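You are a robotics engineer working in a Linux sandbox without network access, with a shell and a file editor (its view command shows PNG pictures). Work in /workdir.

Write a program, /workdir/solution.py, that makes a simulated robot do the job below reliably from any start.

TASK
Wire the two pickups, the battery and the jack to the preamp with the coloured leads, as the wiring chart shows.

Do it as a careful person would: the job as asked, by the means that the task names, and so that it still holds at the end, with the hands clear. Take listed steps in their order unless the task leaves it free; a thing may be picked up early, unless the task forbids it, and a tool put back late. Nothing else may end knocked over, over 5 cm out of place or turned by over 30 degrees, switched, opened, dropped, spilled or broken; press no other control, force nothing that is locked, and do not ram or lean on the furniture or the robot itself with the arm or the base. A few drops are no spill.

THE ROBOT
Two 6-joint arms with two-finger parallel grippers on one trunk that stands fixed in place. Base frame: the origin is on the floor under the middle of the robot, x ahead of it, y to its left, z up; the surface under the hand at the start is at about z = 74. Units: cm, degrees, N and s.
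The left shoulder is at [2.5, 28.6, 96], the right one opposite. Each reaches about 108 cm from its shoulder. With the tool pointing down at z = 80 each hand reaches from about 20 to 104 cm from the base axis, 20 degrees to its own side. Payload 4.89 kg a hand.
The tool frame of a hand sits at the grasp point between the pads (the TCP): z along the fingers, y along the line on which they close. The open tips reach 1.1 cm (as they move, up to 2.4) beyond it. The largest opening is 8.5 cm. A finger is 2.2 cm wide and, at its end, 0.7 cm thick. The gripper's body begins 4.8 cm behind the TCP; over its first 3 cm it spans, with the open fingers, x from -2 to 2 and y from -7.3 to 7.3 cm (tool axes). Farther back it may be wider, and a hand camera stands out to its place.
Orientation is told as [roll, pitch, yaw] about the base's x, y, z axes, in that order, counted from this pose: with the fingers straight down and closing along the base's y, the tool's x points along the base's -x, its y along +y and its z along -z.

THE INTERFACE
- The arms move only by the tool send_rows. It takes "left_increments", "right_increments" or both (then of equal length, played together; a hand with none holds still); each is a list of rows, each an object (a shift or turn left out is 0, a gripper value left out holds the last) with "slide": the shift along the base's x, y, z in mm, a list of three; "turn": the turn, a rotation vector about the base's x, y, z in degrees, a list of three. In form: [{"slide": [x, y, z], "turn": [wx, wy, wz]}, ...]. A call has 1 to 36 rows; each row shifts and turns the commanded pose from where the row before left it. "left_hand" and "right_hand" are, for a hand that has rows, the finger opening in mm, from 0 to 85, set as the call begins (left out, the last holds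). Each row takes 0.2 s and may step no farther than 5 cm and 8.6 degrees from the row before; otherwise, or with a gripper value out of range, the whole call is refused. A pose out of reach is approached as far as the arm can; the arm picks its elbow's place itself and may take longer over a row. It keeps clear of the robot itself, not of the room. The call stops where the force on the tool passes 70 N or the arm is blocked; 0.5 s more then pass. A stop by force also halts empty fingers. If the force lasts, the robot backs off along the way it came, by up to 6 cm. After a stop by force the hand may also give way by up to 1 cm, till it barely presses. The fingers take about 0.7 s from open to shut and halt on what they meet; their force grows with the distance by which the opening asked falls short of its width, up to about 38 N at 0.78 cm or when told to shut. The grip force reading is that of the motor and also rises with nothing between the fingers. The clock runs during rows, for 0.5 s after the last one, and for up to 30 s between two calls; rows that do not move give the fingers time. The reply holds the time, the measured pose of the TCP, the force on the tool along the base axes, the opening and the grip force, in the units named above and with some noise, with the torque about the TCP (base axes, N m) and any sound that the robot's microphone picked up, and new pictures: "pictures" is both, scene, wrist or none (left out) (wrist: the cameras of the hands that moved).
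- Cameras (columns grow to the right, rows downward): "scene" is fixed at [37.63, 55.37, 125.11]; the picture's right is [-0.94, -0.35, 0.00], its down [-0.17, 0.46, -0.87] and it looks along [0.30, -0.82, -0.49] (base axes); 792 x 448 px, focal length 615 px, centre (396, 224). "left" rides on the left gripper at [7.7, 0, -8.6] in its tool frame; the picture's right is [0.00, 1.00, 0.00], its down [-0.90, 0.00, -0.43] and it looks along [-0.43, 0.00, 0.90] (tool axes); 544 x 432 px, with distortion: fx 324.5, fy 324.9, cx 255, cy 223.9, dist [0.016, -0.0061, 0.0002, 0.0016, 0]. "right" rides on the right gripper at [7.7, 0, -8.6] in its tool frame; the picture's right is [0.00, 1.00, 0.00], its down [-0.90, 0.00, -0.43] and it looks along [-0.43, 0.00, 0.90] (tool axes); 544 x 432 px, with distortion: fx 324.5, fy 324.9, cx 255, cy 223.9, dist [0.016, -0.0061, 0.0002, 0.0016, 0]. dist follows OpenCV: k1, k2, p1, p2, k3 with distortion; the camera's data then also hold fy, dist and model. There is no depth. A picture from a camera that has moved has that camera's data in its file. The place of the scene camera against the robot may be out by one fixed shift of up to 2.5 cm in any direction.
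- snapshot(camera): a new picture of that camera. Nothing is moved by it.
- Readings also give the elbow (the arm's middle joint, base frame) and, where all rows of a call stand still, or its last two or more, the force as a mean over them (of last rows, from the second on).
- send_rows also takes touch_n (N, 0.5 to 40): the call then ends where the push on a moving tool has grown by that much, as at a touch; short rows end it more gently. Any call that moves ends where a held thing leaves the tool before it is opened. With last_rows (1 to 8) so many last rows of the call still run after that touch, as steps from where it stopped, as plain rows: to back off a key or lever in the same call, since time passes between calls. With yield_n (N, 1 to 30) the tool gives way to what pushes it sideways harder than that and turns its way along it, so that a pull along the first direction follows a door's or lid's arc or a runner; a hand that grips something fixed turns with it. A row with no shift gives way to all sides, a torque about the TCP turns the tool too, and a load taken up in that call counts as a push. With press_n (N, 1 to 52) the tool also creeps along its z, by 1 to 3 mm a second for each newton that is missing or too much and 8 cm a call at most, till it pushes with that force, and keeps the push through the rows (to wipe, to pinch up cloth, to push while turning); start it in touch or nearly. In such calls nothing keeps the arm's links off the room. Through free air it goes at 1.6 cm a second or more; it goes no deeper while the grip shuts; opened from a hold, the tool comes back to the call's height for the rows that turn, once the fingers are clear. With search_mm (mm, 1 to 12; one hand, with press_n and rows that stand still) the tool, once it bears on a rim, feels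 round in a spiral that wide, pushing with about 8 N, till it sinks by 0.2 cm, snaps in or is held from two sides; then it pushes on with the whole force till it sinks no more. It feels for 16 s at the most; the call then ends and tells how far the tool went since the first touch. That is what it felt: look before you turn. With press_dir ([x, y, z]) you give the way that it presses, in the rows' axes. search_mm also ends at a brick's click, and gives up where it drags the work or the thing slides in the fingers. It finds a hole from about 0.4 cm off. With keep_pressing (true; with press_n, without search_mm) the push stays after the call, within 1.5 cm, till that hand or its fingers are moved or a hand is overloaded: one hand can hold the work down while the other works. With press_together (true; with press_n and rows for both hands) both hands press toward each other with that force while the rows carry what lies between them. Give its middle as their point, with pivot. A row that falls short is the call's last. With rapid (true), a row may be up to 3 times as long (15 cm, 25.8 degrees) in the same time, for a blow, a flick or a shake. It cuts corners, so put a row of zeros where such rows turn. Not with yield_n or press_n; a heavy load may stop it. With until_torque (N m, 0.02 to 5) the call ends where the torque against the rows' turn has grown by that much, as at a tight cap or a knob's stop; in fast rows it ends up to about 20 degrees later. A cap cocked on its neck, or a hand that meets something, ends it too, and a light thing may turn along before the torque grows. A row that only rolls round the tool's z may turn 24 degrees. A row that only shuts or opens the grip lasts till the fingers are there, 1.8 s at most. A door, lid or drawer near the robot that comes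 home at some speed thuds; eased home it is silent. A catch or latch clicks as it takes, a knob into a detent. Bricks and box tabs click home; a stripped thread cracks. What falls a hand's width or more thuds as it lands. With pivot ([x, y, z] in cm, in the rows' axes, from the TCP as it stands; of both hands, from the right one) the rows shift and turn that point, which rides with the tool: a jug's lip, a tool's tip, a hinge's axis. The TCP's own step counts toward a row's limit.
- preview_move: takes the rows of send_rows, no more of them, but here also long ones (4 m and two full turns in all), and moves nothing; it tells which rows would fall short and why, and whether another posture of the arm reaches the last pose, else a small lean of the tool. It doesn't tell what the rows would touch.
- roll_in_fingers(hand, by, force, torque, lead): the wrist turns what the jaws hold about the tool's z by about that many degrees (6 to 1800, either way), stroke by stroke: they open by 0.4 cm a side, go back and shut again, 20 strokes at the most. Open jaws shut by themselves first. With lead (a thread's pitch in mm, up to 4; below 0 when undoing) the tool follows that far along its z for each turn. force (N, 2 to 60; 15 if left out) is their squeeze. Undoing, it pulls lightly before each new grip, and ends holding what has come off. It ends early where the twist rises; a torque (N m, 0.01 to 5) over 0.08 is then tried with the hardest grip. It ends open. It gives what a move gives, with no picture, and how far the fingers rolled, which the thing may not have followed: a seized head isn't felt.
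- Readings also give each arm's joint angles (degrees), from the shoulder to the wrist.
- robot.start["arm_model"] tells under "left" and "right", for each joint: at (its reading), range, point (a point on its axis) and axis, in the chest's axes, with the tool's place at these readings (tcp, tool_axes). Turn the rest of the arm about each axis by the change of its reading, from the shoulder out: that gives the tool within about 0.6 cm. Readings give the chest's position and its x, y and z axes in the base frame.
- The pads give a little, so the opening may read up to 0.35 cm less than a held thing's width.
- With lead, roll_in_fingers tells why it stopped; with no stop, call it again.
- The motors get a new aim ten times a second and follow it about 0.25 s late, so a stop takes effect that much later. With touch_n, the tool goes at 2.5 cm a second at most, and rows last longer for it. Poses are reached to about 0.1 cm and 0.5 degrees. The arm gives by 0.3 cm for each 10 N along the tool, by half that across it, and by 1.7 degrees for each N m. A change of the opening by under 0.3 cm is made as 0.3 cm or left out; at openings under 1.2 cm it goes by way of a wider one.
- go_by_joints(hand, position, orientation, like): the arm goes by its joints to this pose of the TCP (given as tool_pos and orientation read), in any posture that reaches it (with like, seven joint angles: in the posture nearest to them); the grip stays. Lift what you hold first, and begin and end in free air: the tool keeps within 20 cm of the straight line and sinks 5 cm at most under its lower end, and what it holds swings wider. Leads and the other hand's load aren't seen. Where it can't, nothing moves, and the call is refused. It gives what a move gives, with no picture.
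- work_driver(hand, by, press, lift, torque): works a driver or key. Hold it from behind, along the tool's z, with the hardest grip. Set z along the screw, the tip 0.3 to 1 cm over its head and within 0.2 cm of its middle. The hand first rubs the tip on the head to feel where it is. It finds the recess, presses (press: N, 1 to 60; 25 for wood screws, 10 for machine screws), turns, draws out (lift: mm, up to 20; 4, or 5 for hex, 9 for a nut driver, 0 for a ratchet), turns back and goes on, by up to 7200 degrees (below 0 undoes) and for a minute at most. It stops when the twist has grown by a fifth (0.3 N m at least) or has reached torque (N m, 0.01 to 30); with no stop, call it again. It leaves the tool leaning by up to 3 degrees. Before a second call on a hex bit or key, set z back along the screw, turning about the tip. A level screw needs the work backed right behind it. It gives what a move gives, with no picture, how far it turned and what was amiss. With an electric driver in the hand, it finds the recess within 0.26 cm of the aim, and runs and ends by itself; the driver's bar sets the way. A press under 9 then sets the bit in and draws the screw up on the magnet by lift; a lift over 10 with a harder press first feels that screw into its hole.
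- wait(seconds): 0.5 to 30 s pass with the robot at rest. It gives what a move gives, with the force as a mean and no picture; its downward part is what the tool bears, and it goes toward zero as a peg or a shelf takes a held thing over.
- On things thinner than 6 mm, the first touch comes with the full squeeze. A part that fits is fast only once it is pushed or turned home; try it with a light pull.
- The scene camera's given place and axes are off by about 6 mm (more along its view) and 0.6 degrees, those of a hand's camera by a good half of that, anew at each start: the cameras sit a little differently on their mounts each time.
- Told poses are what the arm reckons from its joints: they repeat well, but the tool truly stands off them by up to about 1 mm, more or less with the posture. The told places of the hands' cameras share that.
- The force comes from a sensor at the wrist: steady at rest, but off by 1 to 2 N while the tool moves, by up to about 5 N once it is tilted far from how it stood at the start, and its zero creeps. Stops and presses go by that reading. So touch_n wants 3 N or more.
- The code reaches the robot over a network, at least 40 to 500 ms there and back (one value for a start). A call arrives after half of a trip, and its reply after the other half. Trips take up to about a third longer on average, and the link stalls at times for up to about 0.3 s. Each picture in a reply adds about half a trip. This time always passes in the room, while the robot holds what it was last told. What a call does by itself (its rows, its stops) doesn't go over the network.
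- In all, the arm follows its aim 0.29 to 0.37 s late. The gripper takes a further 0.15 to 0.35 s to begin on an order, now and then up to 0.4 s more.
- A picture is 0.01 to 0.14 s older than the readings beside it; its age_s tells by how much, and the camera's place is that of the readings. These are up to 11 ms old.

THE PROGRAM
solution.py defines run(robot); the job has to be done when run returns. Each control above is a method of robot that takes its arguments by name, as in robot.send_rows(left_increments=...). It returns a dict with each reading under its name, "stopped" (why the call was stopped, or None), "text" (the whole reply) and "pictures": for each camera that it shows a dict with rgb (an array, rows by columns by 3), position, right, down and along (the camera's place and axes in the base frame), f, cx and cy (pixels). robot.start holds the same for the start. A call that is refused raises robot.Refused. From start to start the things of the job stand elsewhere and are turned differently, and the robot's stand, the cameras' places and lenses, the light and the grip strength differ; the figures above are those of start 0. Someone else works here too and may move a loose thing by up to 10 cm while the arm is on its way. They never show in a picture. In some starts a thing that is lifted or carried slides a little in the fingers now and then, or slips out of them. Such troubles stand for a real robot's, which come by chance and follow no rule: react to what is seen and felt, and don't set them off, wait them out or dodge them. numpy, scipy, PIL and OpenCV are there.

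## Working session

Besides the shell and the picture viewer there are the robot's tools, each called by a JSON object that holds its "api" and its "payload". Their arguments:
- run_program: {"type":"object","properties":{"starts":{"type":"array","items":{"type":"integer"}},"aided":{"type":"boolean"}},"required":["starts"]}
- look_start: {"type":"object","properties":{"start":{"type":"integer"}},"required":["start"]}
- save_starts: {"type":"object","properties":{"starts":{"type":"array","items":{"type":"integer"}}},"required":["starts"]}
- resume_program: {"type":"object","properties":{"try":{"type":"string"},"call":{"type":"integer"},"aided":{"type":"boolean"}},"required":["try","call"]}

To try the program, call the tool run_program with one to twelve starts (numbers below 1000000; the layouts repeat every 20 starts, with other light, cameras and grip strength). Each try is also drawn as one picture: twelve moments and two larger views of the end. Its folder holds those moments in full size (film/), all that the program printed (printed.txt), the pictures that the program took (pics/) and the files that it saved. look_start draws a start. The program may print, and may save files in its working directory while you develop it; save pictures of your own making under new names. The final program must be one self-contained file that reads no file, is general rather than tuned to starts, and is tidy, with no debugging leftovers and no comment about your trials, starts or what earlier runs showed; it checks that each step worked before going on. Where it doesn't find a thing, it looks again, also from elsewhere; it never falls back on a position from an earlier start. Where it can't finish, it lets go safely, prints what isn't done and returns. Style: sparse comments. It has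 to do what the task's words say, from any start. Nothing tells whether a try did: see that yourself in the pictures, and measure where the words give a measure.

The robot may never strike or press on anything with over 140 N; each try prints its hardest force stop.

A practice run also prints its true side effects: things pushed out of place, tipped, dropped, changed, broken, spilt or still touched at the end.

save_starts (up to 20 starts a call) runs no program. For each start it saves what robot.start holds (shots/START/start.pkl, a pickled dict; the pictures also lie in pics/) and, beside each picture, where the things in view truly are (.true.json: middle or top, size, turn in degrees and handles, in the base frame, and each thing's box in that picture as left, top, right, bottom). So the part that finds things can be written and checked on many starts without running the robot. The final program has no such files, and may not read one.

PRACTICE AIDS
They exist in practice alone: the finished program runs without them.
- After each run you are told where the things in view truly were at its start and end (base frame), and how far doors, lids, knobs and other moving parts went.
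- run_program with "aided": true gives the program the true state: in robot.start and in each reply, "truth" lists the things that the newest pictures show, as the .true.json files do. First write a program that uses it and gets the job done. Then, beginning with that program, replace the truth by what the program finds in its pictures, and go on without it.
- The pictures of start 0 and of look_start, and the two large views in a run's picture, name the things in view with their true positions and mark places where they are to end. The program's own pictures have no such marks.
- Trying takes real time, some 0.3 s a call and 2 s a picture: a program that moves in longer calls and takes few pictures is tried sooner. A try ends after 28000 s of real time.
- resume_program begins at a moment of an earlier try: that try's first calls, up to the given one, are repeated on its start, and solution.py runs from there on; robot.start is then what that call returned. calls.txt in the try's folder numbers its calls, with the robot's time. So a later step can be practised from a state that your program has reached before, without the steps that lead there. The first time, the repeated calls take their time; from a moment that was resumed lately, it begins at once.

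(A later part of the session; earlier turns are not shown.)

```bash
cd /workdir && sed -n 420,800p solution.py
```

```text
        hue = view.sample(view.hues[colour], placed(lattice(along + shifts, [-0.15, 0, 0.15], [height]), pose))
        return np.convolve(hue.reshape(-1, 3).mean(-1), np.r_[np.ones(12), 0, -np.ones(12)], "valid")

    return shifts[12 + steps(BODY_BACK, BOOT_RADIUS).argmax()], shifts[12 + steps(BODY_FRONT, BODY_RADIUS).argmin()]


def body_cover(view, layer, pose, aside=(-0.2, 0, 0.2)):
    return view.sample(layer, placed(lattice(span(BODY_BACK + 0.3, BODY_FRONT - 0.3, 0.1), aside, [0.4]), pose)).mean()


def body_shows(view, colour, pose):
    hue = view.hues[colour] * view.clear
    return body_cover(view, hue, pose) - body_cover(view, hue, pose, (-1.1, 1.1)) > 0.35


MAP_CORNER, MAP_STEP = np.array([-54.0, -64.0, 0.0]), 0.25
TRAY_CORNER = (-18.0, 30.0)     # of the tray with small parts, which has the bench's colour


@dataclass(eq=False)
class End:
    """A loose end of a lead: its plug's pose, and its cord from there on. A hidden plug is placed by its cord."""
    colour: str
    plug: np.ndarray
    cord: np.ndarray
    seen: bool = True

    @property
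    def side(self):
        """1 if the set bend in the cord's middle makes this the left leg of a U, else -1."""
        return 1 if self.cord[27:33, 3].mean() > self.cord[12:18, 3].mean() else -1


class Scene:
    """The leads as some pictures from above show them."""

    def __init__(self, board, views, seated):
        self.board, self.views = board, views
        self.open = {colour: [name for name in board.sockets_of(colour) if name not in seated] for colour in HUES}
        self.ends = {colour: self.find_ends(colour) for colour, names in self.open.items() if names}
        self.loose = [colour for colour, ends in self.ends.items() if ends]
        self.cells = board.to_base(MAP_CORNER + MAP_STEP * grid(np.arange(217), np.arange(457), [1])[:, :, 0])
        self.clear = [view.sample(view.clear, self.cells) > 0.99 for view in views]
        bare = np.any([clear & (view.sample(view.clutter, self.cells) < 0.4) for view, clear in zip(views, self.clear)], 0)
        tray = np.all(board.to_board(self.cells)[..., :2] > TRAY_CORNER, -1)
        self.off_top = cv2.morphologyEx(np.uint8(~bare | tray), cv2.MORPH_OPEN, np.ones((11, 11)))
        self.free_cord = {end: self.find_free_cord(end) for ends in self.ends.values() for end in ends}

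    def seats(self, colour):
        return [self.board.seat(name) for name in self.board.sockets_of(colour) if name not in self.open[colour]]

    def find_ends(self, colour):
        board, seats = self.board, self.seats(colour)
        places = lattice(span(-48, -0.7, 0.3), span(-58, 45, 0.3), [BODY_RADIUS])
        places = board.to_base(places[(places[:, 0] > -33) | (places[:, 1] < SIDE_TABLE)])
        found = []
        for view in self.views:
            for score, plug in find_plugs(view, colour, places):
                on_board = board.to_board(ahead(plug, BOOT_END)[:3])[0] > -0.3
                if not on_board and all(distance(view.on_level(seat[:3], plug[2]), plug) > 2 for seat in seats):
                    shown, cord = self.follow(view, colour, plug)
                    if shown > 0.2:
                        found.append((score + shown, view, End(colour, plug, cord)))
        kept = []
        for _, view, end in sorted(found, key=lambda item: -item[0]):
            if not any(self.same(end, other, view is other_view) for other_view, other in kept):
                kept.append((view, end))
        ends = [end for _, end in kept[:2 - len(seats)]]
        known = seats + [end.plug for end in ends]
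        if len(known) == 1:
            cord = self.cord_toward(colour, known[0])
            ends.append(End(colour, ahead(cord[0], -BOOT_END), cord, seen=False))
        return ends

    @staticmethod
    def same(end, other, one_view):
        gap, turn = distance(end.plug, other.plug), abs(wrap(end.plug[3] - other.plug[3]))
        return gap < 0.9 or gap < 1.6 and turn > 150 or not one_view and gap < 3 and turn < 20

    def follow(self, view, colour, plug):
        cord = trace_cord(view, colour, np.append(view.on_level(plug[:3], self.board.table + 0.25), plug[3]))
        on_bench = self.board.to_board(cord[:, :3])[:, 0] < 0
        return np.mean(view.sample(view.hues[colour], cord[:, :3]) * on_bench), cord

    def cord_toward(self, colour, plug):
        """The cord as followed from that plug, but told from its far end."""
        _, cord = max((self.follow(view, colour, plug) for view in self.views), key=lambda item: item[0])
        return cord[::-1] + [0, 0, 0, 180]

    def find_free_cord(self, end):
        """Index and pose of the places where the end's cord lies single on a top, as followed from either end."""
        places = []
        for cord in (end.cord, self.cord_toward(end.colour, self.other_plug(end))):
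            shown = np.max([cord_score(view, end.colour, cord) for view in self.views], 0) > 0.3
            inside = self.clearance(self.off_top, cord)
            apart = np.abs(np.subtract.outer(*[np.arange(len(cord))] * 2)) > 5
            single = np.where(apart, distance(cord[:, None], cord), np.inf).min(-1) > 1.2
            places += [(index, cord[index]) for index in range(3, 32) if shown[index] and single[index] and inside[index] > 1.5]
        return places

    def other_plug(self, end):
        return (self.seats(end.colour) + [other.plug for other in self.ends[end.colour] if other is not end])[0]

    def far_half(self, end):
        """Points along the lead from its middle to the pin of its other plug."""
        return np.vstack([end.cord[len(end.cord) // 2:, :3], placed([[BOOT_END, 0, 0], [PIN_TIP, 0, 0]], self.other_plug(end))])

    def cell(self, points):
        index = np.round((self.board.to_board(points[..., :3]) - MAP_CORNER)[..., :2] / MAP_STEP)
        return np.clip(index, 0, np.array(self.off_top.shape) - 1).astype(np.int32)

    def clearance(self, mask, points):
        rows, columns = np.moveaxis(self.cell(points), -1, 0)
        return MAP_STEP * cv2.distanceTransform(1 - mask, cv2.DIST_L2, 5)[rows, columns]

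    def room(self, colour, points, staying=None):
        """How far each point is from the edge, from other things, and from the lead's own part that stays."""
        taken = self.off_top.copy()
        for view, clear in zip(self.views, self.clear):
            own = cv2.dilate(view.hues[colour], np.ones((5, 5))) > 0.2
            taken |= clear & (view.sample(view.clutter * ~own, self.cells) > 0.4)
        if staying is not None:
            cv2.polylines(taken, [self.cell(staying)[:, ::-1].copy()], False, 1, 3)
        return self.clearance(taken, points)

def tool_axes(pose):
    """A hand's pose is x, y, z, yaw, and the tilt of its fingers forward."""
    return Rotation.from_euler("yz", [180 - pose[4], pose[3]], degrees=True)


class Arm:
    def __init__(self, robot, name):
        self.robot, self.name = robot, name
        self.side = 1 if name == "left" else -1
        self.camera = Camera()
        self.reply = robot.start
        self.base = np.array(robot.start["chest position"]) + robot.start["arm_model"][name]["point"][0]
        self.aim, self.aim_axes = self.position, self.axes
        self.aim_weight = 1
        self.yaw = self.reading("orientation")[2]
        self.opening = self.width
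        self.clicked = False

    def reading(self, key):
        return np.array(self.reply[f"{self.name}_{key}"], float)

    @property
    def position(self):
        return self.reading("tool_pos")

    @property
    def axes(self):
        return Rotation.from_euler("xyz", self.reading("orientation"), degrees=True) * tool_axes(np.zeros(5))

    @property
    def force(self):
        return self.reading("mean force" if f"{self.name}_mean force" in self.reply else "ft_force")

    @property
    def width(self):
        return float(self.reading("gripper_width"))

    @property
    def pose(self):
        """The commanded pose."""
        _, pitch, yaw = (self.aim_axes * tool_axes(np.zeros(5)).inv()).as_euler("xyz", degrees=True)
        return np.array([*self.aim, self.yaw + wrap(yaw - self.yaw), -pitch])

    def shifted(self, shift):
        return self.pose + [*shift, 0, 0]

    def margin(self, pose):
        """How far the arm is from full stretch at that pose; below 0 if it or the wrist can't get there."""
        fingers = tool_axes(pose).apply(UP)
        wrist = pose[:3] - 24.2 * fingers - self.base
        bearing = np.degrees(np.arctan2(wrist[1], wrist[0]) + self.side * np.arcsin(13.4 / max(np.hypot(*wrist[:2]), 14)))
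        across = heading(bearing)[:, 1]
        forward = np.cross(fingers, across)
        stretch = np.linalg.norm(wrist + 13.4 * self.side * across - 10.0 * forward / np.linalg.norm(forward))
        return min(80.7 - stretch, stretch - 25, 170 - abs(pose[3] - bearing), 32 + self.side * pose[1])

    def turned(self, pose):
        """The same pose with the yaw that suits the wrist."""
        return max((pose + [0, 0, 0, wrap(pose[3]) - pose[3] + turn, 0] for turn in (0, -360, 360)), key=self.margin)

    def nearest(self, pose):
        """The pose, drawn toward the shoulder till it is within reach."""
        inward = np.r_[(self.base - pose[:3])[:2] / distance(self.base, pose), 0, 0, 0]
        poses = [self.turned(pose + step * inward) for step in range(25)]
        return next((near for near in poses if self.margin(near) > 0), poses[0])

    def leaning(self, pose):
        """The pose, with the fingers tilted forward as far as it takes to reach it."""
        poses = [pose + [0, 0, 0, 0, tilt] for tilt in range(0, 50, 5)]
        return max(poses, key=lambda lean: min(self.margin(lean), 1.5))

    def glide(self, *poses):
        """Straight ways through the poses, leaning or drawn in wherever they would be out of reach."""
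        steps = [step for start, goal in zip((self.pose, *poses), poses)
                 for step in np.linspace(start, goal, 2 + int(np.abs(goal - start)[:4] @ [0.15, 0.15, 0.15, 0.05]))[1:]]
        nears = [self.nearest(self.leaning(step * [1, 1, 1, 1, 0])) for step in steps]
        return [np.r_[near[:3], step[3], near[4]] for step, near in zip(steps, nears)]

    def move(self, *poses, speed=20.0, opening=None, rest=0, picture=False, **options):
        """Goes through the poses in straight lines, and tells whether it got to the last one."""
        path, last = [], self.pose
        for pose in poses:
            rows = max(np.linalg.norm((pose - last)[:3]) / (0.2 * speed), np.linalg.norm((pose - last)[3:]) / 7.5, 1)
            path.extend(np.linspace(last, pose, int(np.ceil(rows)) + 1)[1:])
            last = pose
        path.extend([last] * max(rest, 2 * picture))
        if opening is not None:
            self.opening = opening
            options[f"{self.name}_hand"] = 10 * opening
        while path:
            part, path = path[:36], path[36:]
            if picture and not path:
                options["pictures"] = "wrist"
            if not self.play(part, options):
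                return False
        return True

    def play(self, path, options):
        rows, place, axes = [], self.aim, self.aim_axes
        for pose in path:
            turn = (tool_axes(pose) * axes.inv()).as_rotvec(degrees=True)
            rows.append({"slide": (10 * (pose[:3] - place)).round(4).tolist(), "turn": turn.round(4).tolist()})
            place, axes = pose[:3], tool_axes(pose)
        self.reply = self.robot.send_rows(**{f"{self.name}_increments": rows}, **options)
        self.clicked |= any(line.startswith("heard") and "snap" in line for line in self.reply["text"].splitlines())
        arrived = not self.reply["stopped"] and "out of reach" not in self.reply["text"]
        if arrived:
            self.yaw = path[-1][3]
        else:
            self.yaw = min(path, key=lambda pose: np.linalg.norm(pose[:3] - self.position) +
                           10 * (tool_axes(pose).inv() * self.axes).magnitude())[3]
        # The commanded pose isn't told: it is taken from the readings after a stop, then averaged while unloaded.
        self.aim_weight = min(self.aim_weight + 1, 8) if arrived else 1
        gain = 1 / self.aim_weight if not arrived or np.linalg.norm(self.force) < 3 else 0
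        self.aim = place + gain * (self.position - place)
        self.aim_axes = Rotation.from_rotvec(gain * (self.axes * axes.inv()).as_rotvec()) * axes
        return arrived

    def grip(self, opening, **options):
        return self.move(opening=opening, rest=4, **options)

    def view(self):
        """The picture of the last call, or a new one if that is missing or badly exposed."""
        picture = (self.reply.get("pictures") or {}).get(self.name)
        for _ in range(6):
            if picture is not None:
                if np.percentile(picture["rgb"][::4, ::4, 1], 90) > 0.4 * self.camera.bench[1]:
                    break
            picture = self.robot.snapshot(camera=self.name)["pictures"][self.name]
        return View(picture, self.camera, self.width)

    def look(self, *poses, **options):
        self.move(*poses, picture=True, **options)
        return self.view()



TABLE = 74.0            # roughly; it is then measured
FINGER_REACH = 2.41     # from the TCP to the tips of nearly shut fingers
HANG = FINGER_REACH - BODY_RADIUS   # from the TCP down to a plug that was taken from the table
GRIP_AT = -0.5          # along the plug
AJAR = 1.8              # opening with which the fingers come down and let go
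CARRY = 9.5             # height of the TCP over the table while it carries
HOISTED = 47.0          # and while a whole lead hangs from one plug
STRIDE = 4.25           # between the poses of a way along which a hanging lead is laid down
WAY_HEIGHTS = (36.0, 32.0, 28.0, 24.0, 20.0, 16.0, 12.5, 10.5, CARRY)
LOOP_DEPTH = 20.0       # how far in front of the sockets a connected lead can come to lie on a plug
DEEPEST = 1.75          # the depth of a pin, by the hand's place, at which the fingers near the socket's face
FULL_PUSH = 42.0        # N
MOST_STEPS = 40


@dataclass
class Grip:
    """A place to take hold of a loose end: its pose on the table, and how far it is behind the plug's middle."""
    end: End
    pose: np.ndarray
    back: float
    cost: float = 0.0
    forced: bool = False

    @property
    def colour(self):
        return self.end.colour

    @property
    def on_plug(self):
        return self.back < -BODY_BACK

    @property
    def widths(self):
        return 0.8 if self.on_plug else 0.08, 3.2 if self.forced else 1.15 if self.on_plug else 0.5


@dataclass
class Hold:
    """A grip in a hand, whether it was taken flat on the table, and the way that it has come."""
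    arm: Arm
    grip: Grip
    level: bool
    trail: list = field(default_factory=list)


class Job:
    def __init__(self, robot):
        self.arms = [Arm(robot, "left"), Arm(robot, "right")]
        self.arm = None
        self.board = None
        self.seated, self.firm = set(), set()
        self.failures = []
        self.idle = 0
        self.set_down = dict.fromkeys(HUES, 0)

    # Poses

    def pose(self, x, y, z, yaw=0.0, tilt=0.0):
        return np.array([*self.board.to_base([x, y, z]), self.board.yaw + yaw, tilt])

    def over(self, arm, place, height):
        return arm.turned(np.array([*place[:2], self.board.table + height, place[3], 0]))

    def at_socket(self, name, depth):
        """The hand's pose with the pin of its plug that deep in the socket."""
        return self.pose(GRIP_AT - PIN_TIP + depth, SOCKETS[name][0], SOCKET_HEIGHT + HANG)

    def depth(self, arm):
        return self.board.to_board(arm.position)[0] + PIN_TIP - GRIP_AT

    def reaches(self, arm, place):
        return min(arm.margin(self.over(arm, place, height)) for height in (FINGER_REACH, CARRY)) > 0.3

    def arms_for(self, name):
        """The arms that can push a plug into the socket, the one at work first."""
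        arms = [arm for arm in self.arms if arm.margin(self.at_socket(name, 2.5) + [0, 0, 3, 0, 0]) > 0]
        return sorted(arms, key=lambda arm: arm is not self.arm) or [max(self.arms, key=lambda arm: arm.margin(self.at_socket(name, 0)))]

    def park(self, arm):
        rise = max(TABLE + 14 - arm.pose[2], 0)
        arm.move(arm.shifted([0, 0, rise]), np.array([38, 54 * arm.side, TABLE + 30, 0, 0]), opening=8.5)

    def use(self, arm):
        if self.arm is not arm:
            self.park(self.arms[arm is self.arms[0]])
            self.arm = arm
        return arm

    # Looking

    def survey(self):
        """Finds the board, and fits the mounts of both hands' cameras to its sockets."""
        for arm in self.arms[::-1]:
            self.use(arm)
            for x, y in ((62, 6 * arm.side), (54, 0), (68, 16 * arm.side), (62, -12 * arm.side)):
                view = arm.look(np.array([x, y, TABLE + 30, 0, 10]), opening=8.5)
                arm.camera.bench = np.median(view.rgb[60:200, 130:400], (0, 1))
                if self.board is None:
                    pose, score = find_board(View(view.picture, arm.camera), TABLE)
                    self.board = Board(pose) if score > 0.55 else None
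                if self.board is not None:
                    break
            else:
                return False
            bench = self.board.to_base(lattice(span(-14, -2, 0.5), span(-20, 20, 0.5), [0]))
            arm.camera.bench = np.median(view.sample(view.rgb, bench[view.sample(view.clear, bench) > 0.99]), 0)
            y, sighted = 4 * arm.side, False
            for pose in ((-9, y, 13, 0, 30), (-3.5, y, 7.5, 35, 12), (-3.5, y, 7.5, -35, 12), (-3, y, 7, 0, 28), (-5, y, 6.5, 0, 0)):
                count = self.board.sight(arm.look(arm.nearest(self.pose(*pose))), 1.0 if sighted else 1.6)
                sighted |= count > 0
        return len(self.board.sightings) > 1

    def read_chart(self):
        arm = self.arm
        poses = ((-10, 0, 30, 0, 30), (-8, 0, 20, 0, 52), (-14, 8, 26, 0, 48), (-14, -8, 26, 0, 48))
        return any(self.board.read_chart(arm.look(arm.nearest(self.pose(*pose)))) for pose in poses)

    def look_over(self, poses):
```

```bash
cd /workdir && sed -n 800,1203p solution.py
```

```text
    def look_over(self, poses):
        arm = self.arm
        poses = sorted((arm.nearest(self.pose(*pose)) for pose in poses), key=lambda pose: distance(pose, arm.pose))
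        return [arm.look(pose, opening=8.5) for pose in poses]

    def look_at_socket(self, name):
        """How far the socket's plug stands out from home, or None if it has none."""
        arm = self.use(self.arms_for(name)[0])
        view = arm.look(arm.nearest(self.pose(-2.5, SOCKETS[name][0], 10.5)), opening=8.5)
        seat = self.board.seat(name)
        gap = -body_shifts(view, self.board.colours[name], seat)[0]
        shows = body_shows(view, self.board.colours[name], ahead(seat, -max(gap, 0)))
        return gap if shows else None

    def check_sockets(self, names):
        """Looks closely at the sockets and presses home what isn't. Tells whether all was as thought."""
        before = set(self.seated)
        for name in names:
            gap = self.look_at_socket(name)
            self.seated.discard(name)
            if gap is None:
                self.firm.discard(name)
            elif gap < 0.35 and name in self.firm:
                self.seated.add(name)
            else:
                self.press_home(name, gap)
                return False
        return self.seated == before

    def holds_true(self, hold):
        """Whether the plug sits in the fingers as it should, with no other cord."""
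        arm, colour = hold.arm, hold.grip.colour
        if not (hold.grip.on_plug and hold.level and arm.width < 1.15):
            return False
        view = arm.view()
        pose = ahead(np.append(arm.position - HANG * UP, arm.pose[3]), -GRIP_AT)
        back, front = body_shifts(view, colour, pose)
        foreign = body_cover(view, view.foreign(colour), pose)
        leeway = 1 + 0.25 * self.set_down[colour]
        return abs(back + front) < 0.7 * leeway and abs(front - back) < 0.22 * leeway and foreign < 0.1 * leeway

    # Taking up and putting down

    def failed(self, grip):
        return sum(other.colour == grip.colour and distance(other.pose, grip.pose) < 1.2 for other in self.failures)

    def beside_board(self, place):
        return self.board.to_board(placed(lattice([-1.2, 1.2], [-3.4, 3.4], [0]), place))[:, 0].max() > -0.3

    def grips(self, scene, end):
        """Where to take the end, the best first: by its plug or, where that is hemmed in, by its cord."""
        grips = [Grip(end, pose, index * CORD_STEP - BOOT_END, 1 + 0.05 * index) for index, pose in scene.free_cord[end] if index % 2]
        if end.seen:
            grips.append(Grip(end, ahead(end.plug, GRIP_AT), -GRIP_AT))
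        for grip in grips:
            grip.cost += 0.9 * self.failed(grip) + (0.6 if grip.on_plug else 3) * crowding(scene.views, grip.colour, grip.pose)
        return sorted((grip for grip in grips if not self.beside_board(grip.pose) and
                       any(self.reaches(arm, grip.pose) for arm in self.arms)), key=lambda grip: grip.cost)

    def refind(self, view, grip, reach):
        colour = grip.colour
        if grip.on_plug:
            plug = ahead(grip.pose, grip.back)
            plugs = find_plugs(view, colour, plug[:3] + lattice(span(-reach, reach, 0.3), span(-reach, reach, 0.3), [0]))
            if not plugs:
                return None
            _, plug = max(plugs, key=lambda item: item[0] - 0.15 * distance(item[1], plug) - abs(wrap(item[1][3] - plug[3])) / 500)
            return replace(grip, pose=ahead(plug, GRIP_AT))
        poses = np.array([[*point, grip.pose[3] + turn] for turn in span(-30, 30, 10)
                          for point in placed(lattice([0], span(-reach, reach, 0.1), [0]), grip.pose)])
        start = poses[(cord_score(view, colour, poses) - 0.1 * distance(poses, grip.pose)).argmax()]
        pose, score = climb(lambda p: cord_score(view, colour, p), start, (0.04, 0.04, 0, 2.5), 2)
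        return replace(grip, pose=pose) if score > 0.45 else None

    def look_closer(self, arm, grip):
        """The grip as seen from straight above and from the hand's place over it, and how crowded it is."""
        top = arm.look(arm.nearest(self.over(arm, ahead(grip.pose, 5.5), 11)), opening=8.5)
        first = self.refind(top, grip, 2.1)
        if first is None or not self.reaches(arm, first.pose):
            return None, 1.0
        near = arm.look(self.over(arm, first.pose, 8), opening=5)
        second = self.refind(near, first, 1.5)
        if second is None:
            return None, 1.0
        # What is raised off the table shows too far ahead in the slanting view.
        grip = second if distance(first.pose, second.pose) < 0.3 else first
        crowded = max(crowding([top, near], grip.colour, grip.pose, 0.85), self.beside_board(grip.pose))
        return grip, crowded

    def take(self, grips, wanted):
        """Makes the first of the grips that a closer look shows to be free, or that has been passed over too often."""
        for rough in grips[:3]:
            arm = self.use(next(arm for arm in [wanted] + self.arms if self.reaches(arm, rough.pose)))
            grip, crowded = self.look_closer(arm, rough)
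            if grip is None:
                self.failures.append(rough)
                break
            if crowded < 0.4 or self.failed(rough) >= 2 + 2 * grip.on_plug:
                return self.grasp(arm, replace(grip, forced=crowded >= 0.4))
            self.failures += [rough] * (1 + grip.on_plug)
        return None

    def lower(self, arm, place):
        """Down till the fingers touch; tells how high over the table that is."""
        if arm.move(self.over(arm, place, FINGER_REACH + 0.7), touch_n=4):
            arm.move(self.over(arm, place, FINGER_REACH - 0.6), speed=0.8, touch_n=4)
        return arm.position[2] - FINGER_REACH - self.board.table

    def grasp(self, arm, grip):
        wider = 0.9 * (self.failed(grip) % 3) * grip.forced
        arm.move(self.over(arm, grip.pose, 7.5), opening=(AJAR if grip.on_plug else 1.4) + wider, rest=3)
        height = self.lower(arm, grip.pose)
        if height < 0.25 or height < 0.7 and not grip.forced:
            self.board.touches.append(self.board.table + height)
            self.board.fit()
        if height < 0.7:
            arm.grip(0)
            if grip.widths[0] < arm.width < grip.widths[1]:
                return Hold(arm, grip, height < 0.25, [self.over(arm, grip.pose, FINGER_REACH + 1.5)])
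        self.failures.append(grip)
        self.let_go(arm)
        return None

    def let_go(self, arm):
        arm.grip(max(AJAR, arm.width + 0.8) if arm.opening == 0 else arm.opening)
        top = arm.shifted([0, 0, max(self.board.table + CARRY + 1 - arm.pose[2], 0)])
        if not arm.move(top, touch_n=6):
            arm.grip(4)
            arm.move(top, touch_n=12)

    def carry(self, hold, *poses, picture=False):
        """Tells whether the grip got there. If the lead snags, it is brought back and let go."""
        arm = hold.arm
        arrived = arm.move(*poses, touch_n=7, picture=picture)
        held = arm.width > 0.6 * hold.grip.widths[0]
        if arrived and held:
            hold.trail.append(poses[-1])
            return True
        if held:
            self.failures.append(hold.grip)
            arm.move(*hold.trail[::-1], touch_n=10)
            self.lower(arm, arm.pose)
        self.let_go(arm)
        return False

    def lift(self, hold):
        return self.carry(hold, self.over(hold.arm, hold.grip.pose, CARRY), picture=hold.grip.on_plug)

    def put_down(self, hold):
        """A cord keeps the bend in which it hung from its plug, and would tip it: it is first bent back against the table."""
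        arm = hold.arm
        place = arm.pose
        if hold.grip.on_plug and arm.move(self.over(arm, place, 4.6) + [0, 0, 0, 0, 28], speed=8):
            arm.move(self.over(arm, place, 3.2) + [0, 0, 0, 0, 28], speed=2, touch_n=4, rest=3)
            arm.move(self.over(arm, place, 3.5))
        self.lower(arm, place)
        self.let_go(arm)

    def set_aside(self, scene, hold, wish, taker, staying):
        """Lays the held end on a bare spot near the wished place, within reach of the taker."""
        arm, grip = hold.arm, hold.grip
        turns = lattice(span(-27, -7.5, 0.75), span(-48, 27, 0.75), [0], span(-60, 60, 20))
        poses = np.column_stack([self.board.to_base(turns[:, :3]), turns[:, 3] + self.board.yaw])
        back, apart = min(grip.back, 7), distance(poses, staying[-2])
        points = placed(lattice(np.r_[span(BOOT_END - 1, PIN_TIP - 0.5, 0.5), -back], [0], [0]), poses)
        free, inside = scene.room(grip.colour, points, staying).min(-1), scene.clearance(scene.off_top, points).min(-1)
        tried = [failure.pose for failure in self.failures if failure.colour == grip.colour]
        costs = (-np.minimum(free, 3.2) + 2 * np.maximum(2.2 - free, 0) + 1.5 * np.maximum(2.5 - inside, 0)
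                 + 0.12 * distance(poses, wish) + 0.006 * np.abs(turns[:, 3])
                 + 0.5 * np.maximum(apart - max(27, distance(wish, staying[-2])), 0) + 0.4 * np.maximum(6 - apart, 0)
                 + sum(0.5 * np.maximum(3 - distance(poses, pose), 0) for pose in tried))
        places = (ahead(pose, -back) for pose in poses[np.argsort(costs)] if self.reaches(taker, ahead(pose, 3)))
        place = next((place for place in places if self.reaches(arm, place)), grip.pose)
        if self.carry(hold, self.over(arm, place, CARRY)):
            self.put_down(hold)

    # Moving a whole lead through the air

    def way_to(self, place, slant=0.0, bend=0.0):
        """Poses over the table, from where a lead's lower plug comes to lie to the place for its held one."""
        steps = np.arange(len(WAY_HEIGHTS) + 1)
        yaws = place[3] + slant * steps.clip(0, 1) + bend * ((steps - 2.5) / 3).clip(0, 1)
        moves = -STRIDE * np.array([heading(yaw)[:, 0] for yaw in (yaws[1:] + yaws[:-1]) / 2])
        points = np.cumsum([[*place[:2], self.board.table], *moves], 0)
        return np.column_stack([points, yaws])[::-1]

    def poses_along(self, arm, way):
        return [arm.leaning(np.array([*place[:2], self.board.table + height, place[3], 0]))
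                for place, height in zip([way[1], *way[1:]], (HOISTED - 3, *WAY_HEIGHTS))]

    def way_aside(self, scene, colour):
        """The clearest straight way on the side table."""
        lanes = span(SIDE_TABLE - 21, SIDE_TABLE - 6, 1)
        ways = np.array([self.way_to(self.pose(-5, y, 0)) for y in lanes])
        free = scene.room(colour, np.linspace(ways[:, 1], ways[:, -1], 36))
        return ways[np.argmax(np.minimum(free.min(0), 7) + np.minimum(free[-5:].min(0), 4) - 0.02 * lanes)]

    def way_to_socket(self, scene, arm, name):
        """Cost and way that leave the lead's other plug on a bare spot, on the side of its own socket."""
        colour = self.board.colours[name]
        other = next(other for other in self.board.sockets_of(colour) if other != name)
        side = np.sign(SOCKETS[name][0] - SOCKETS[other][0])
        slants, turns = lattice(span(0, 45, 7.5), span(60, 150, 10)).T
        ways = np.array([self.way_to(self.at_socket(name, -1.2), side * slant, side * (turn - slant)) for slant, turn in zip(slants, turns)])
        tails = ways[:, 0] + [0, 0, 0, 180]
        free = scene.room(colour, placed(lattice(span(BOOT_END - 1, PIN_TIP, 0.5), [0], [0]), tails)).min(-1)
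        inside = scene.clearance(scene.off_top, ways[:, :-3]).min(-1)
        costs = (np.maximum(4.5 - free, 0) * 0.4 + np.maximum(2.5 - free, 0) + 0.5 * np.maximum(6 - inside, 0)
                 + 0.004 * np.abs(turns - 100) + 0.004 * np.abs(slants - 15)
                 + [0.6 * (not any(self.reaches(taker, tail) for taker in self.arms_for(other))) for tail in tails])
        for index in np.argsort(costs):
            if min(map(arm.margin, self.poses_along(arm, ways[index]))) > 0.3:
                return costs[index], ways[index]
        return 9.0, ways[costs.argmin()]

    def lay(self, hold, way):
        """Hoists the lead till it hangs clear of all others and lets it down along the way. Tells whether it is still held."""
        arm = hold.arm
        x, y, _ = self.board.to_board(hold.grip.end.cord[:24, :3].mean(0))
        x = np.clip(x + 2, -18, -12)
        if not self.carry(hold, *arm.glide(self.pose(x, y, HOISTED, arm.pose[3] - self.board.yaw))):
            return False
        above, *down = self.poses_along(arm, way)
        corner = self.pose(x, self.board.to_board(above[:3])[1], HOISTED, above[3] - self.board.yaw)
        arm.move(*arm.glide(corner, above), speed=9, rest=5)
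        arm.move(*down, speed=7)
        hold.trail = [arm.pose]
        if arm.width < 0.6 * hold.grip.widths[0]:
            self.let_go(arm)
        return arm.opening == 0

    # Plugging in

    def entered(self, arm):
        return arm.clicked or self.depth(arm) > 0.55

    def push_home(self, arm, unloaded):
        """Pushes in small steps, a few past the click, and gives way sideways lest the plug jam. Tells the last force."""
        axes, past_click = heading(self.board.yaw), 0
        for _ in range(20):
            force = (arm.force - unloaded) @ axes
            if past_click == 3 or -force[0] > FULL_PUSH or self.depth(arm) > DEEPEST:
                break
            past_click += arm.clicked
            arm.move(arm.shifted(axes @ [0.18, *np.clip(0.02 * force[1:], -0.08, 0.08)]), rest=3)
        arm.move(np.r_[arm.position, arm.pose[3:]], rest=2)
        return -force[0]

    def insert(self, hold, name):
        """Tells whether the hand is rid of the plug; if not, it is back at carrying height."""
        arm = hold.arm
        before = self.at_socket(name, -1.2)
        above = self.over(arm, before, CARRY)
        if not (self.carry(hold, above) and self.carry(hold, before, picture=True)):
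            return True
        if self.holds_true(hold):
            found = self.board.find_socket(arm.view(), name, 0.4)
            shift = np.zeros(5) if found is None else np.r_[0.7 * (found - self.board.socket(name)), 0, 0]
            arm.move(self.at_socket(name, -0.5) + shift, speed=3, rest=4)
            unloaded, arm.clicked = arm.force, False
            arm.move(self.at_socket(name, 1.1) + shift, speed=1, touch_n=14, rest=3)
            if not self.entered(arm):
                arm.move(rest=10, press_n=14, search_mm=4, press_dir=heading(self.board.yaw)[:, 0].tolist())
            if self.entered(arm):
                self.push_home(arm, unloaded)
                if arm.clicked:
                    self.firm.add(name)
                    self.seated.add(name)
                self.let_go(arm)
                return True
            if not arm.move(before, touch_n=8):
                self.let_go(arm)
                return True
        return not self.carry(hold, above)

    def press_home(self, name, gap):
        """Pushes a plug that stands out of its socket on its shoulder, so that it can't slide in the fingers."""
        arm = self.arm
        pose = self.pose(BODY_BACK - BODY_FRONT - gap - 1.3, SOCKETS[name][0], SOCKET_HEIGHT + HANG)
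        arm.move(self.over(arm, pose, CARRY), opening=AJAR, rest=3)
        if arm.move(pose, touch_n=4, rest=4):
            unloaded, arm.clicked = arm.force, False
            arm.grip(0)
            if arm.width > 0.4 and (self.push_home(arm, unloaded) > FULL_PUSH or arm.clicked):
                self.firm.add(name)
        self.let_go(arm)

    # Choosing what to do

    def in_the_way(self, scene, colour):
        """The other loose leads with a plug on the half of the bench where this one comes to lie."""
        def covered(end):
            x, y, _ = self.board.to_board(end.plug[:3])
            return end.seen and x > -LOOP_DEPTH and -2 < self.board.half_of(colour) * y < 28

        whole = [other for other in scene.loose if len(scene.open[other]) == 2]
        return [other for other in whole if colour in whole and other != colour and any(map(covered, scene.ends[other]))]

    def effort(self, scene, end, arm):
        """Of getting the end's plug into that hand."""
        grips = self.grips(scene, end)
        return ((2 * grips[0].cost if grips else 99) + 1.2 * (not self.reaches(arm, end.plug)) + 0.2 * (arm is not self.arm) +
                0.003 * abs(wrap(end.plug[3] - self.board.yaw)))

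    def pick_up(self, scene, end, arm, wish):
        """The end's plug, lifted in that hand. Or None, with the end laid where that may go better."""
        hold = self.take(self.grips(scene, end), arm)
        if hold is None or not self.lift(hold):
            return None
        if hold.arm is arm and self.holds_true(hold):
            return hold
        self.set_aside(scene, hold, wish, arm, scene.far_half(end))
        self.set_down[end.colour] += hold.grip.on_plug and hold.arm is arm
        return None

    def clear_away(self, scene, colours):
        """Lays one of the leads on the side table, by choice one that lies near the bench's edge."""
        arm = self.arms[1]
        end = min((end for colour in colours for end in scene.ends[colour]),
                  key=lambda end: self.effort(scene, end, arm) + 0.05 * self.board.to_board(end.plug[:3])[0])
        hold = self.pick_up(scene, end, arm, end.plug)
        if hold is not None and self.lay(hold, self.way_aside(scene, end.colour)):
            self.put_down(hold)

    def plans(self, scene, colour):
        """Cost, end, socket, arm and way (if the lead is wholly loose) of each plan to plug in one end."""
        names = scene.open[colour]
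        for end in scene.ends[colour]:
            name = max(names, key=lambda name: end.side * SOCKETS[name][0])
            for arm in self.arms_for(name):
                cost, way = self.way_to_socket(scene, arm, name) if len(names) == 2 else (0, None)
                yield cost + self.effort(scene, end, arm), end, name, arm, way

    def connect(self, scene, colour):
        cost, end, name, arm, way = min(self.plans(scene, colour), key=lambda plan: plan[0])
        before = self.pose(-12, SOCKETS[name][0], 0)
        hold = self.pick_up(scene, end, arm, before if way is None else end.plug)
        if hold is not None and (way is None or self.lay(hold, way)) and not self.insert(hold, name):
            self.set_aside(scene, hold, before, arm, scene.far_half(end) if way is None else way[4::-1])
            self.set_down[colour] += 1

    def next_lead(self, scene):
        """First a lead that is begun, then one with few others in its way, one of the left half, and one near its sockets."""
        def rank(colour):
            way = min(distance(end.plug, self.board.socket(name)) for end in scene.ends[colour] for name in scene.open[colour])
            return len(scene.open[colour]), len(self.in_the_way(scene, colour)), -self.board.half_of(colour), way

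        return min(scene.loose, key=rank, default=None)

    def scene(self, views):
        """The leads in these views and, where it matters, in further ones."""
        scene = Scene(self.board, views, self.seated)
        colour = self.next_lead(scene)
        if colour is None or self.in_the_way(scene, colour) or \
                min(self.board.to_board(end.plug[:3])[1] for end in scene.ends[colour]) < SIDE_TABLE:
            self.use(self.arms[1])
            scene = Scene(self.board, views + self.look_over([(-18, -44, 30), (-36, -44, 30)]), self.seated)
            colour = self.next_lead(scene)
        if colour is None or not any(end.seen for end in scene.ends[colour]):
            scene = Scene(self.board, scene.views + self.look_over([(-24, 0, 24), (-9, 12, 22), (-9, -12, 22)]), self.seated)
        return scene

    def step(self):
        """Does the next thing, and tells whether the job is done."""
        views = self.look_over([(-21, 14, 34), (-21, -13, 34)])
        filled = {name for name, colour in self.board.colours.items() if any(body_shows(view, colour, self.board.seat(name)) for view in views)}
        if not self.check_sockets(sorted(filled ^ self.seated)):
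            return False
        if len(self.seated) == len(SOCKETS):
            return self.check_sockets(sorted(SOCKETS, key=lambda name: -self.arm.side * SOCKETS[name][0]))
        scene = self.scene(views)
        colour = self.next_lead(scene)
        self.idle = self.idle + 1 if colour is None else 0
        if colour is not None:
            others = self.in_the_way(scene, colour)
            if others:
                self.clear_away(scene, others)
            else:
                self.connect(scene, colour)
        return False

    def withdraw(self):
        arm = self.arm
        if arm.opening == 0:
            self.lower(arm, arm.pose)
            self.let_go(arm)
        if self.board is not None:
            arm.move(self.over(arm, arm.pose, 14), arm.nearest(self.pose(-14, 0, 30)), opening=8.5)

    def run(self):
        done = False
        try:
            done = self.survey() and self.read_chart() and any(self.step() for _ in range(MOST_STEPS) if self.idle < 3)
        except Exception as error:
            print("Stopped:", error)
        self.withdraw()
        if done:
            print("All four leads are connected.")
        else:
            print("Not done. Sockets without a plug that is known to be home:", ", ".join(name for name in SOCKETS if name not in self.seated))


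def run(robot):
    Job(robot).run()
```

```bash
cd /workdir && cp -r src tmp/src_026 && grep -n "note" src/*.py | cut -c1-170 && awk 'length>130 {print FILENAME": "FNR": "length}' src/*.py && head -5 src/b_see.py src/c_scene.py src/d_arm.py src/e_job.py && tail -n 4 src/a_head.py src/b_see.py src/c_scene.py src/d_arm.py | cat -A | cut -c1-100; cat dev/hook.py
```

```text
src/b_see.py:162:        note("chart", "".join(colour[0] for colour in self.colours.values()), found.max(-1).min())
src/e_job.py:103:                    note("board", pose, score)
src/e_job.py:115:                note("calib", arm.name, count, self.board.pose, arm.camera.mount)
src/e_job.py:135:        note("socket", name, shows, gap)
src/e_job.py:162:        note("in hand", back, front, foreign)
src/e_job.py:204:            note("not refound", grip.colour, grip.back, grip.pose - self.board.pose)
src/e_job.py:209:            note("not refound twice", grip.colour, grip.back, grip.pose - self.board.pose)
src/e_job.py:214:        note("closer", grip.colour, grip.back, grip.pose - self.board.pose, distance(first.pose, second.pose), crowded)
src/e_job.py:240:        note("lowered", height)
src/e_job.py:246:            note("gripped", arm.width)
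src/e_job.py:268:        note("carry ended", held, arm.width, arm.force)
src/e_job.py:304:        note("aside", grip.colour, ahead(place, back) - self.board.pose)
src/e_job.py:356:        note("lay", hold.grip.colour, way[0] - self.board.pose, way[-1] - self.board.pose, arm.pose[4], above[4])
src/e_job.py:374:            note("push", force, self.depth(arm), arm.width)
src/e_job.py:395:            note("entered", name, shift[:3], self.depth(arm), arm.force)
src/e_job.py:398:                note("searched", self.depth(arm), arm.pose[4])
src/e_job.py:419:            note("regripped", arm.width)
src/e_job.py:473:        note("connect", colour, name, arm.name, cost)
src/e_job.py:509:        note_scene(self, scene)
src/e_job.py:533:            note(_tb.format_exc())
src/e_job.py: 80: 137
src/e_job.py: 112: 133
src/e_job.py: 176: 134
src/e_job.py: 191: 131
src/e_job.py: 335: 141
src/e_job.py: 503: 144
src/e_job.py: 539: 143
==> src/b_see.py <==

class Camera:
    """What has been learnt about a hand's camera."""

    def __init__(self):

==> src/c_scene.py <==


MAP_CORNER, MAP_STEP = np.array([-54.0, -64.0, 0.0]), 0.25
TRAY_CORNER = (-18.0, 30.0)     # of the tray with small parts, which has the bench's colour


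==> src/d_arm.py <==

def tool_axes(pose):
    """A hand's pose is x, y, z, yaw, and the tilt of its fingers forward."""
    return Rotation.from_euler("yz", [180 - pose[4], pose[3]], degrees=True)


==> src/e_job.py <==


TABLE = 74.0            # roughly; it is then measured
FINGER_REACH = 2.41     # from the TCP to the tips of nearly shut fingers
HANG = FINGER_REACH - BODY_RADIUS   # from the TCP down to a plug that was taken from the table
==> src/a_head.py <==$
        scores = score(poses)$
        pose = poses[scores.argmax()]$
    return pose, scores.max()$
$
$
==> src/b_see.py <==$
$
def body_shows(view, colour, pose):$
    hue = view.hues[colour] * view.clear$
    return body_cover(view, hue, pose) - body_cover(view, hue, pose, (-1.1, 1.1)) > 0.35$
$
==> src/c_scene.py <==$
            taken |= clear & (view.sample(view.clutter * ~own, self.cells) > 0.4)$
        if staying is not None:$
            cv2.polylines(taken, [self.cell(staying)[:, ::-1].copy()], False, 1, 3)$
        return self.clearance(taken, points)$
$
==> src/d_arm.py <==$
    def look(self, *poses, **options):$
        self.move(*poses, picture=True, **options)$
        return self.view()$
$


import pickle as _pickle, traceback as _tb
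_state = {"robot": None}
def note(*items):
    r = _state["robot"]
    def f(x):
        if isinstance(x, np.ndarray): return str(np.round(x.astype(float), 2).tolist()).replace(", ", ",")
        if isinstance(x, (float, np.floating)): return f"{x:.2f}"
        return str(x).replace(", ", ",")
    with open("notes.txt", "a") as out: print(f"[{len(r.log)} {r.clock:.0f}s]", *map(f, items), file=out)
def note_scene(job, scene):
    r = _state["robot"]; b = job.board
    note("SCENE", *[f"{c[0].upper()}" + "".join("(%.0f,%.0f,%.0f%s%s)" % (*(e.plug - b.pose)[:2], wrap(e.plug[3]), " LR"[e.side], "" if e.seen else "?") for e in es) for c, es in scene.ends.items()])
    _state.setdefault("scenes", []).append(dict(call=len(r.log), views=[v.picture["position"] for v in scene.views], board=b.pose, cams={a.name: (a.camera.mount, a.camera.bench) for a in job.arms}, seated=set(job.seated), ends={c: [(e.plug, e.cord, e.seen) for e in es] for c, es in scene.ends.items()}))
class _Spy:
    def __init__(s, robot):
        s.robot, s.log, s.clock, s.pics = robot, [], 0, 0
        s.start, s.Refused = robot.start, robot.Refused
    def __getattr__(s, name):
        def call(**k):
            r = getattr(s.robot, name)(**k)
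            c = dict(r); c["pictures"] = {n: {a: b for a, b in p.items() if a != "rgb"} for n, p in (r.get("pictures") or {}).items()}
            s.pics += len(c["pictures"])
            s.log.append((name, k, c)); s.clock = r.get("clock", s.clock)
            odd = [l for l in r["text"].split("\n") if l.startswith("heard") or "out of reach" in l]
            if r.get("stopped") and "changed by as much" not in r["stopped"]: odd.append(r["stopped"][:150])
            if odd: note("   *", *odd)
            return r
        return call
_run = run
def run(robot):
    spy = _state["robot"] = _Spy(robot)
    try: _run(spy)
    except Exception: print(_tb.format_exc())
    finally:
        _pickle.dump(spy.log, open("log.pkl", "wb")); _pickle.dump(_state.get("scenes"), open("scenes.pkl", "wb"))
        print(len(spy.log), "calls", spy.pics, "pictures", len(_state.get("scenes", [])), "scenes")
```

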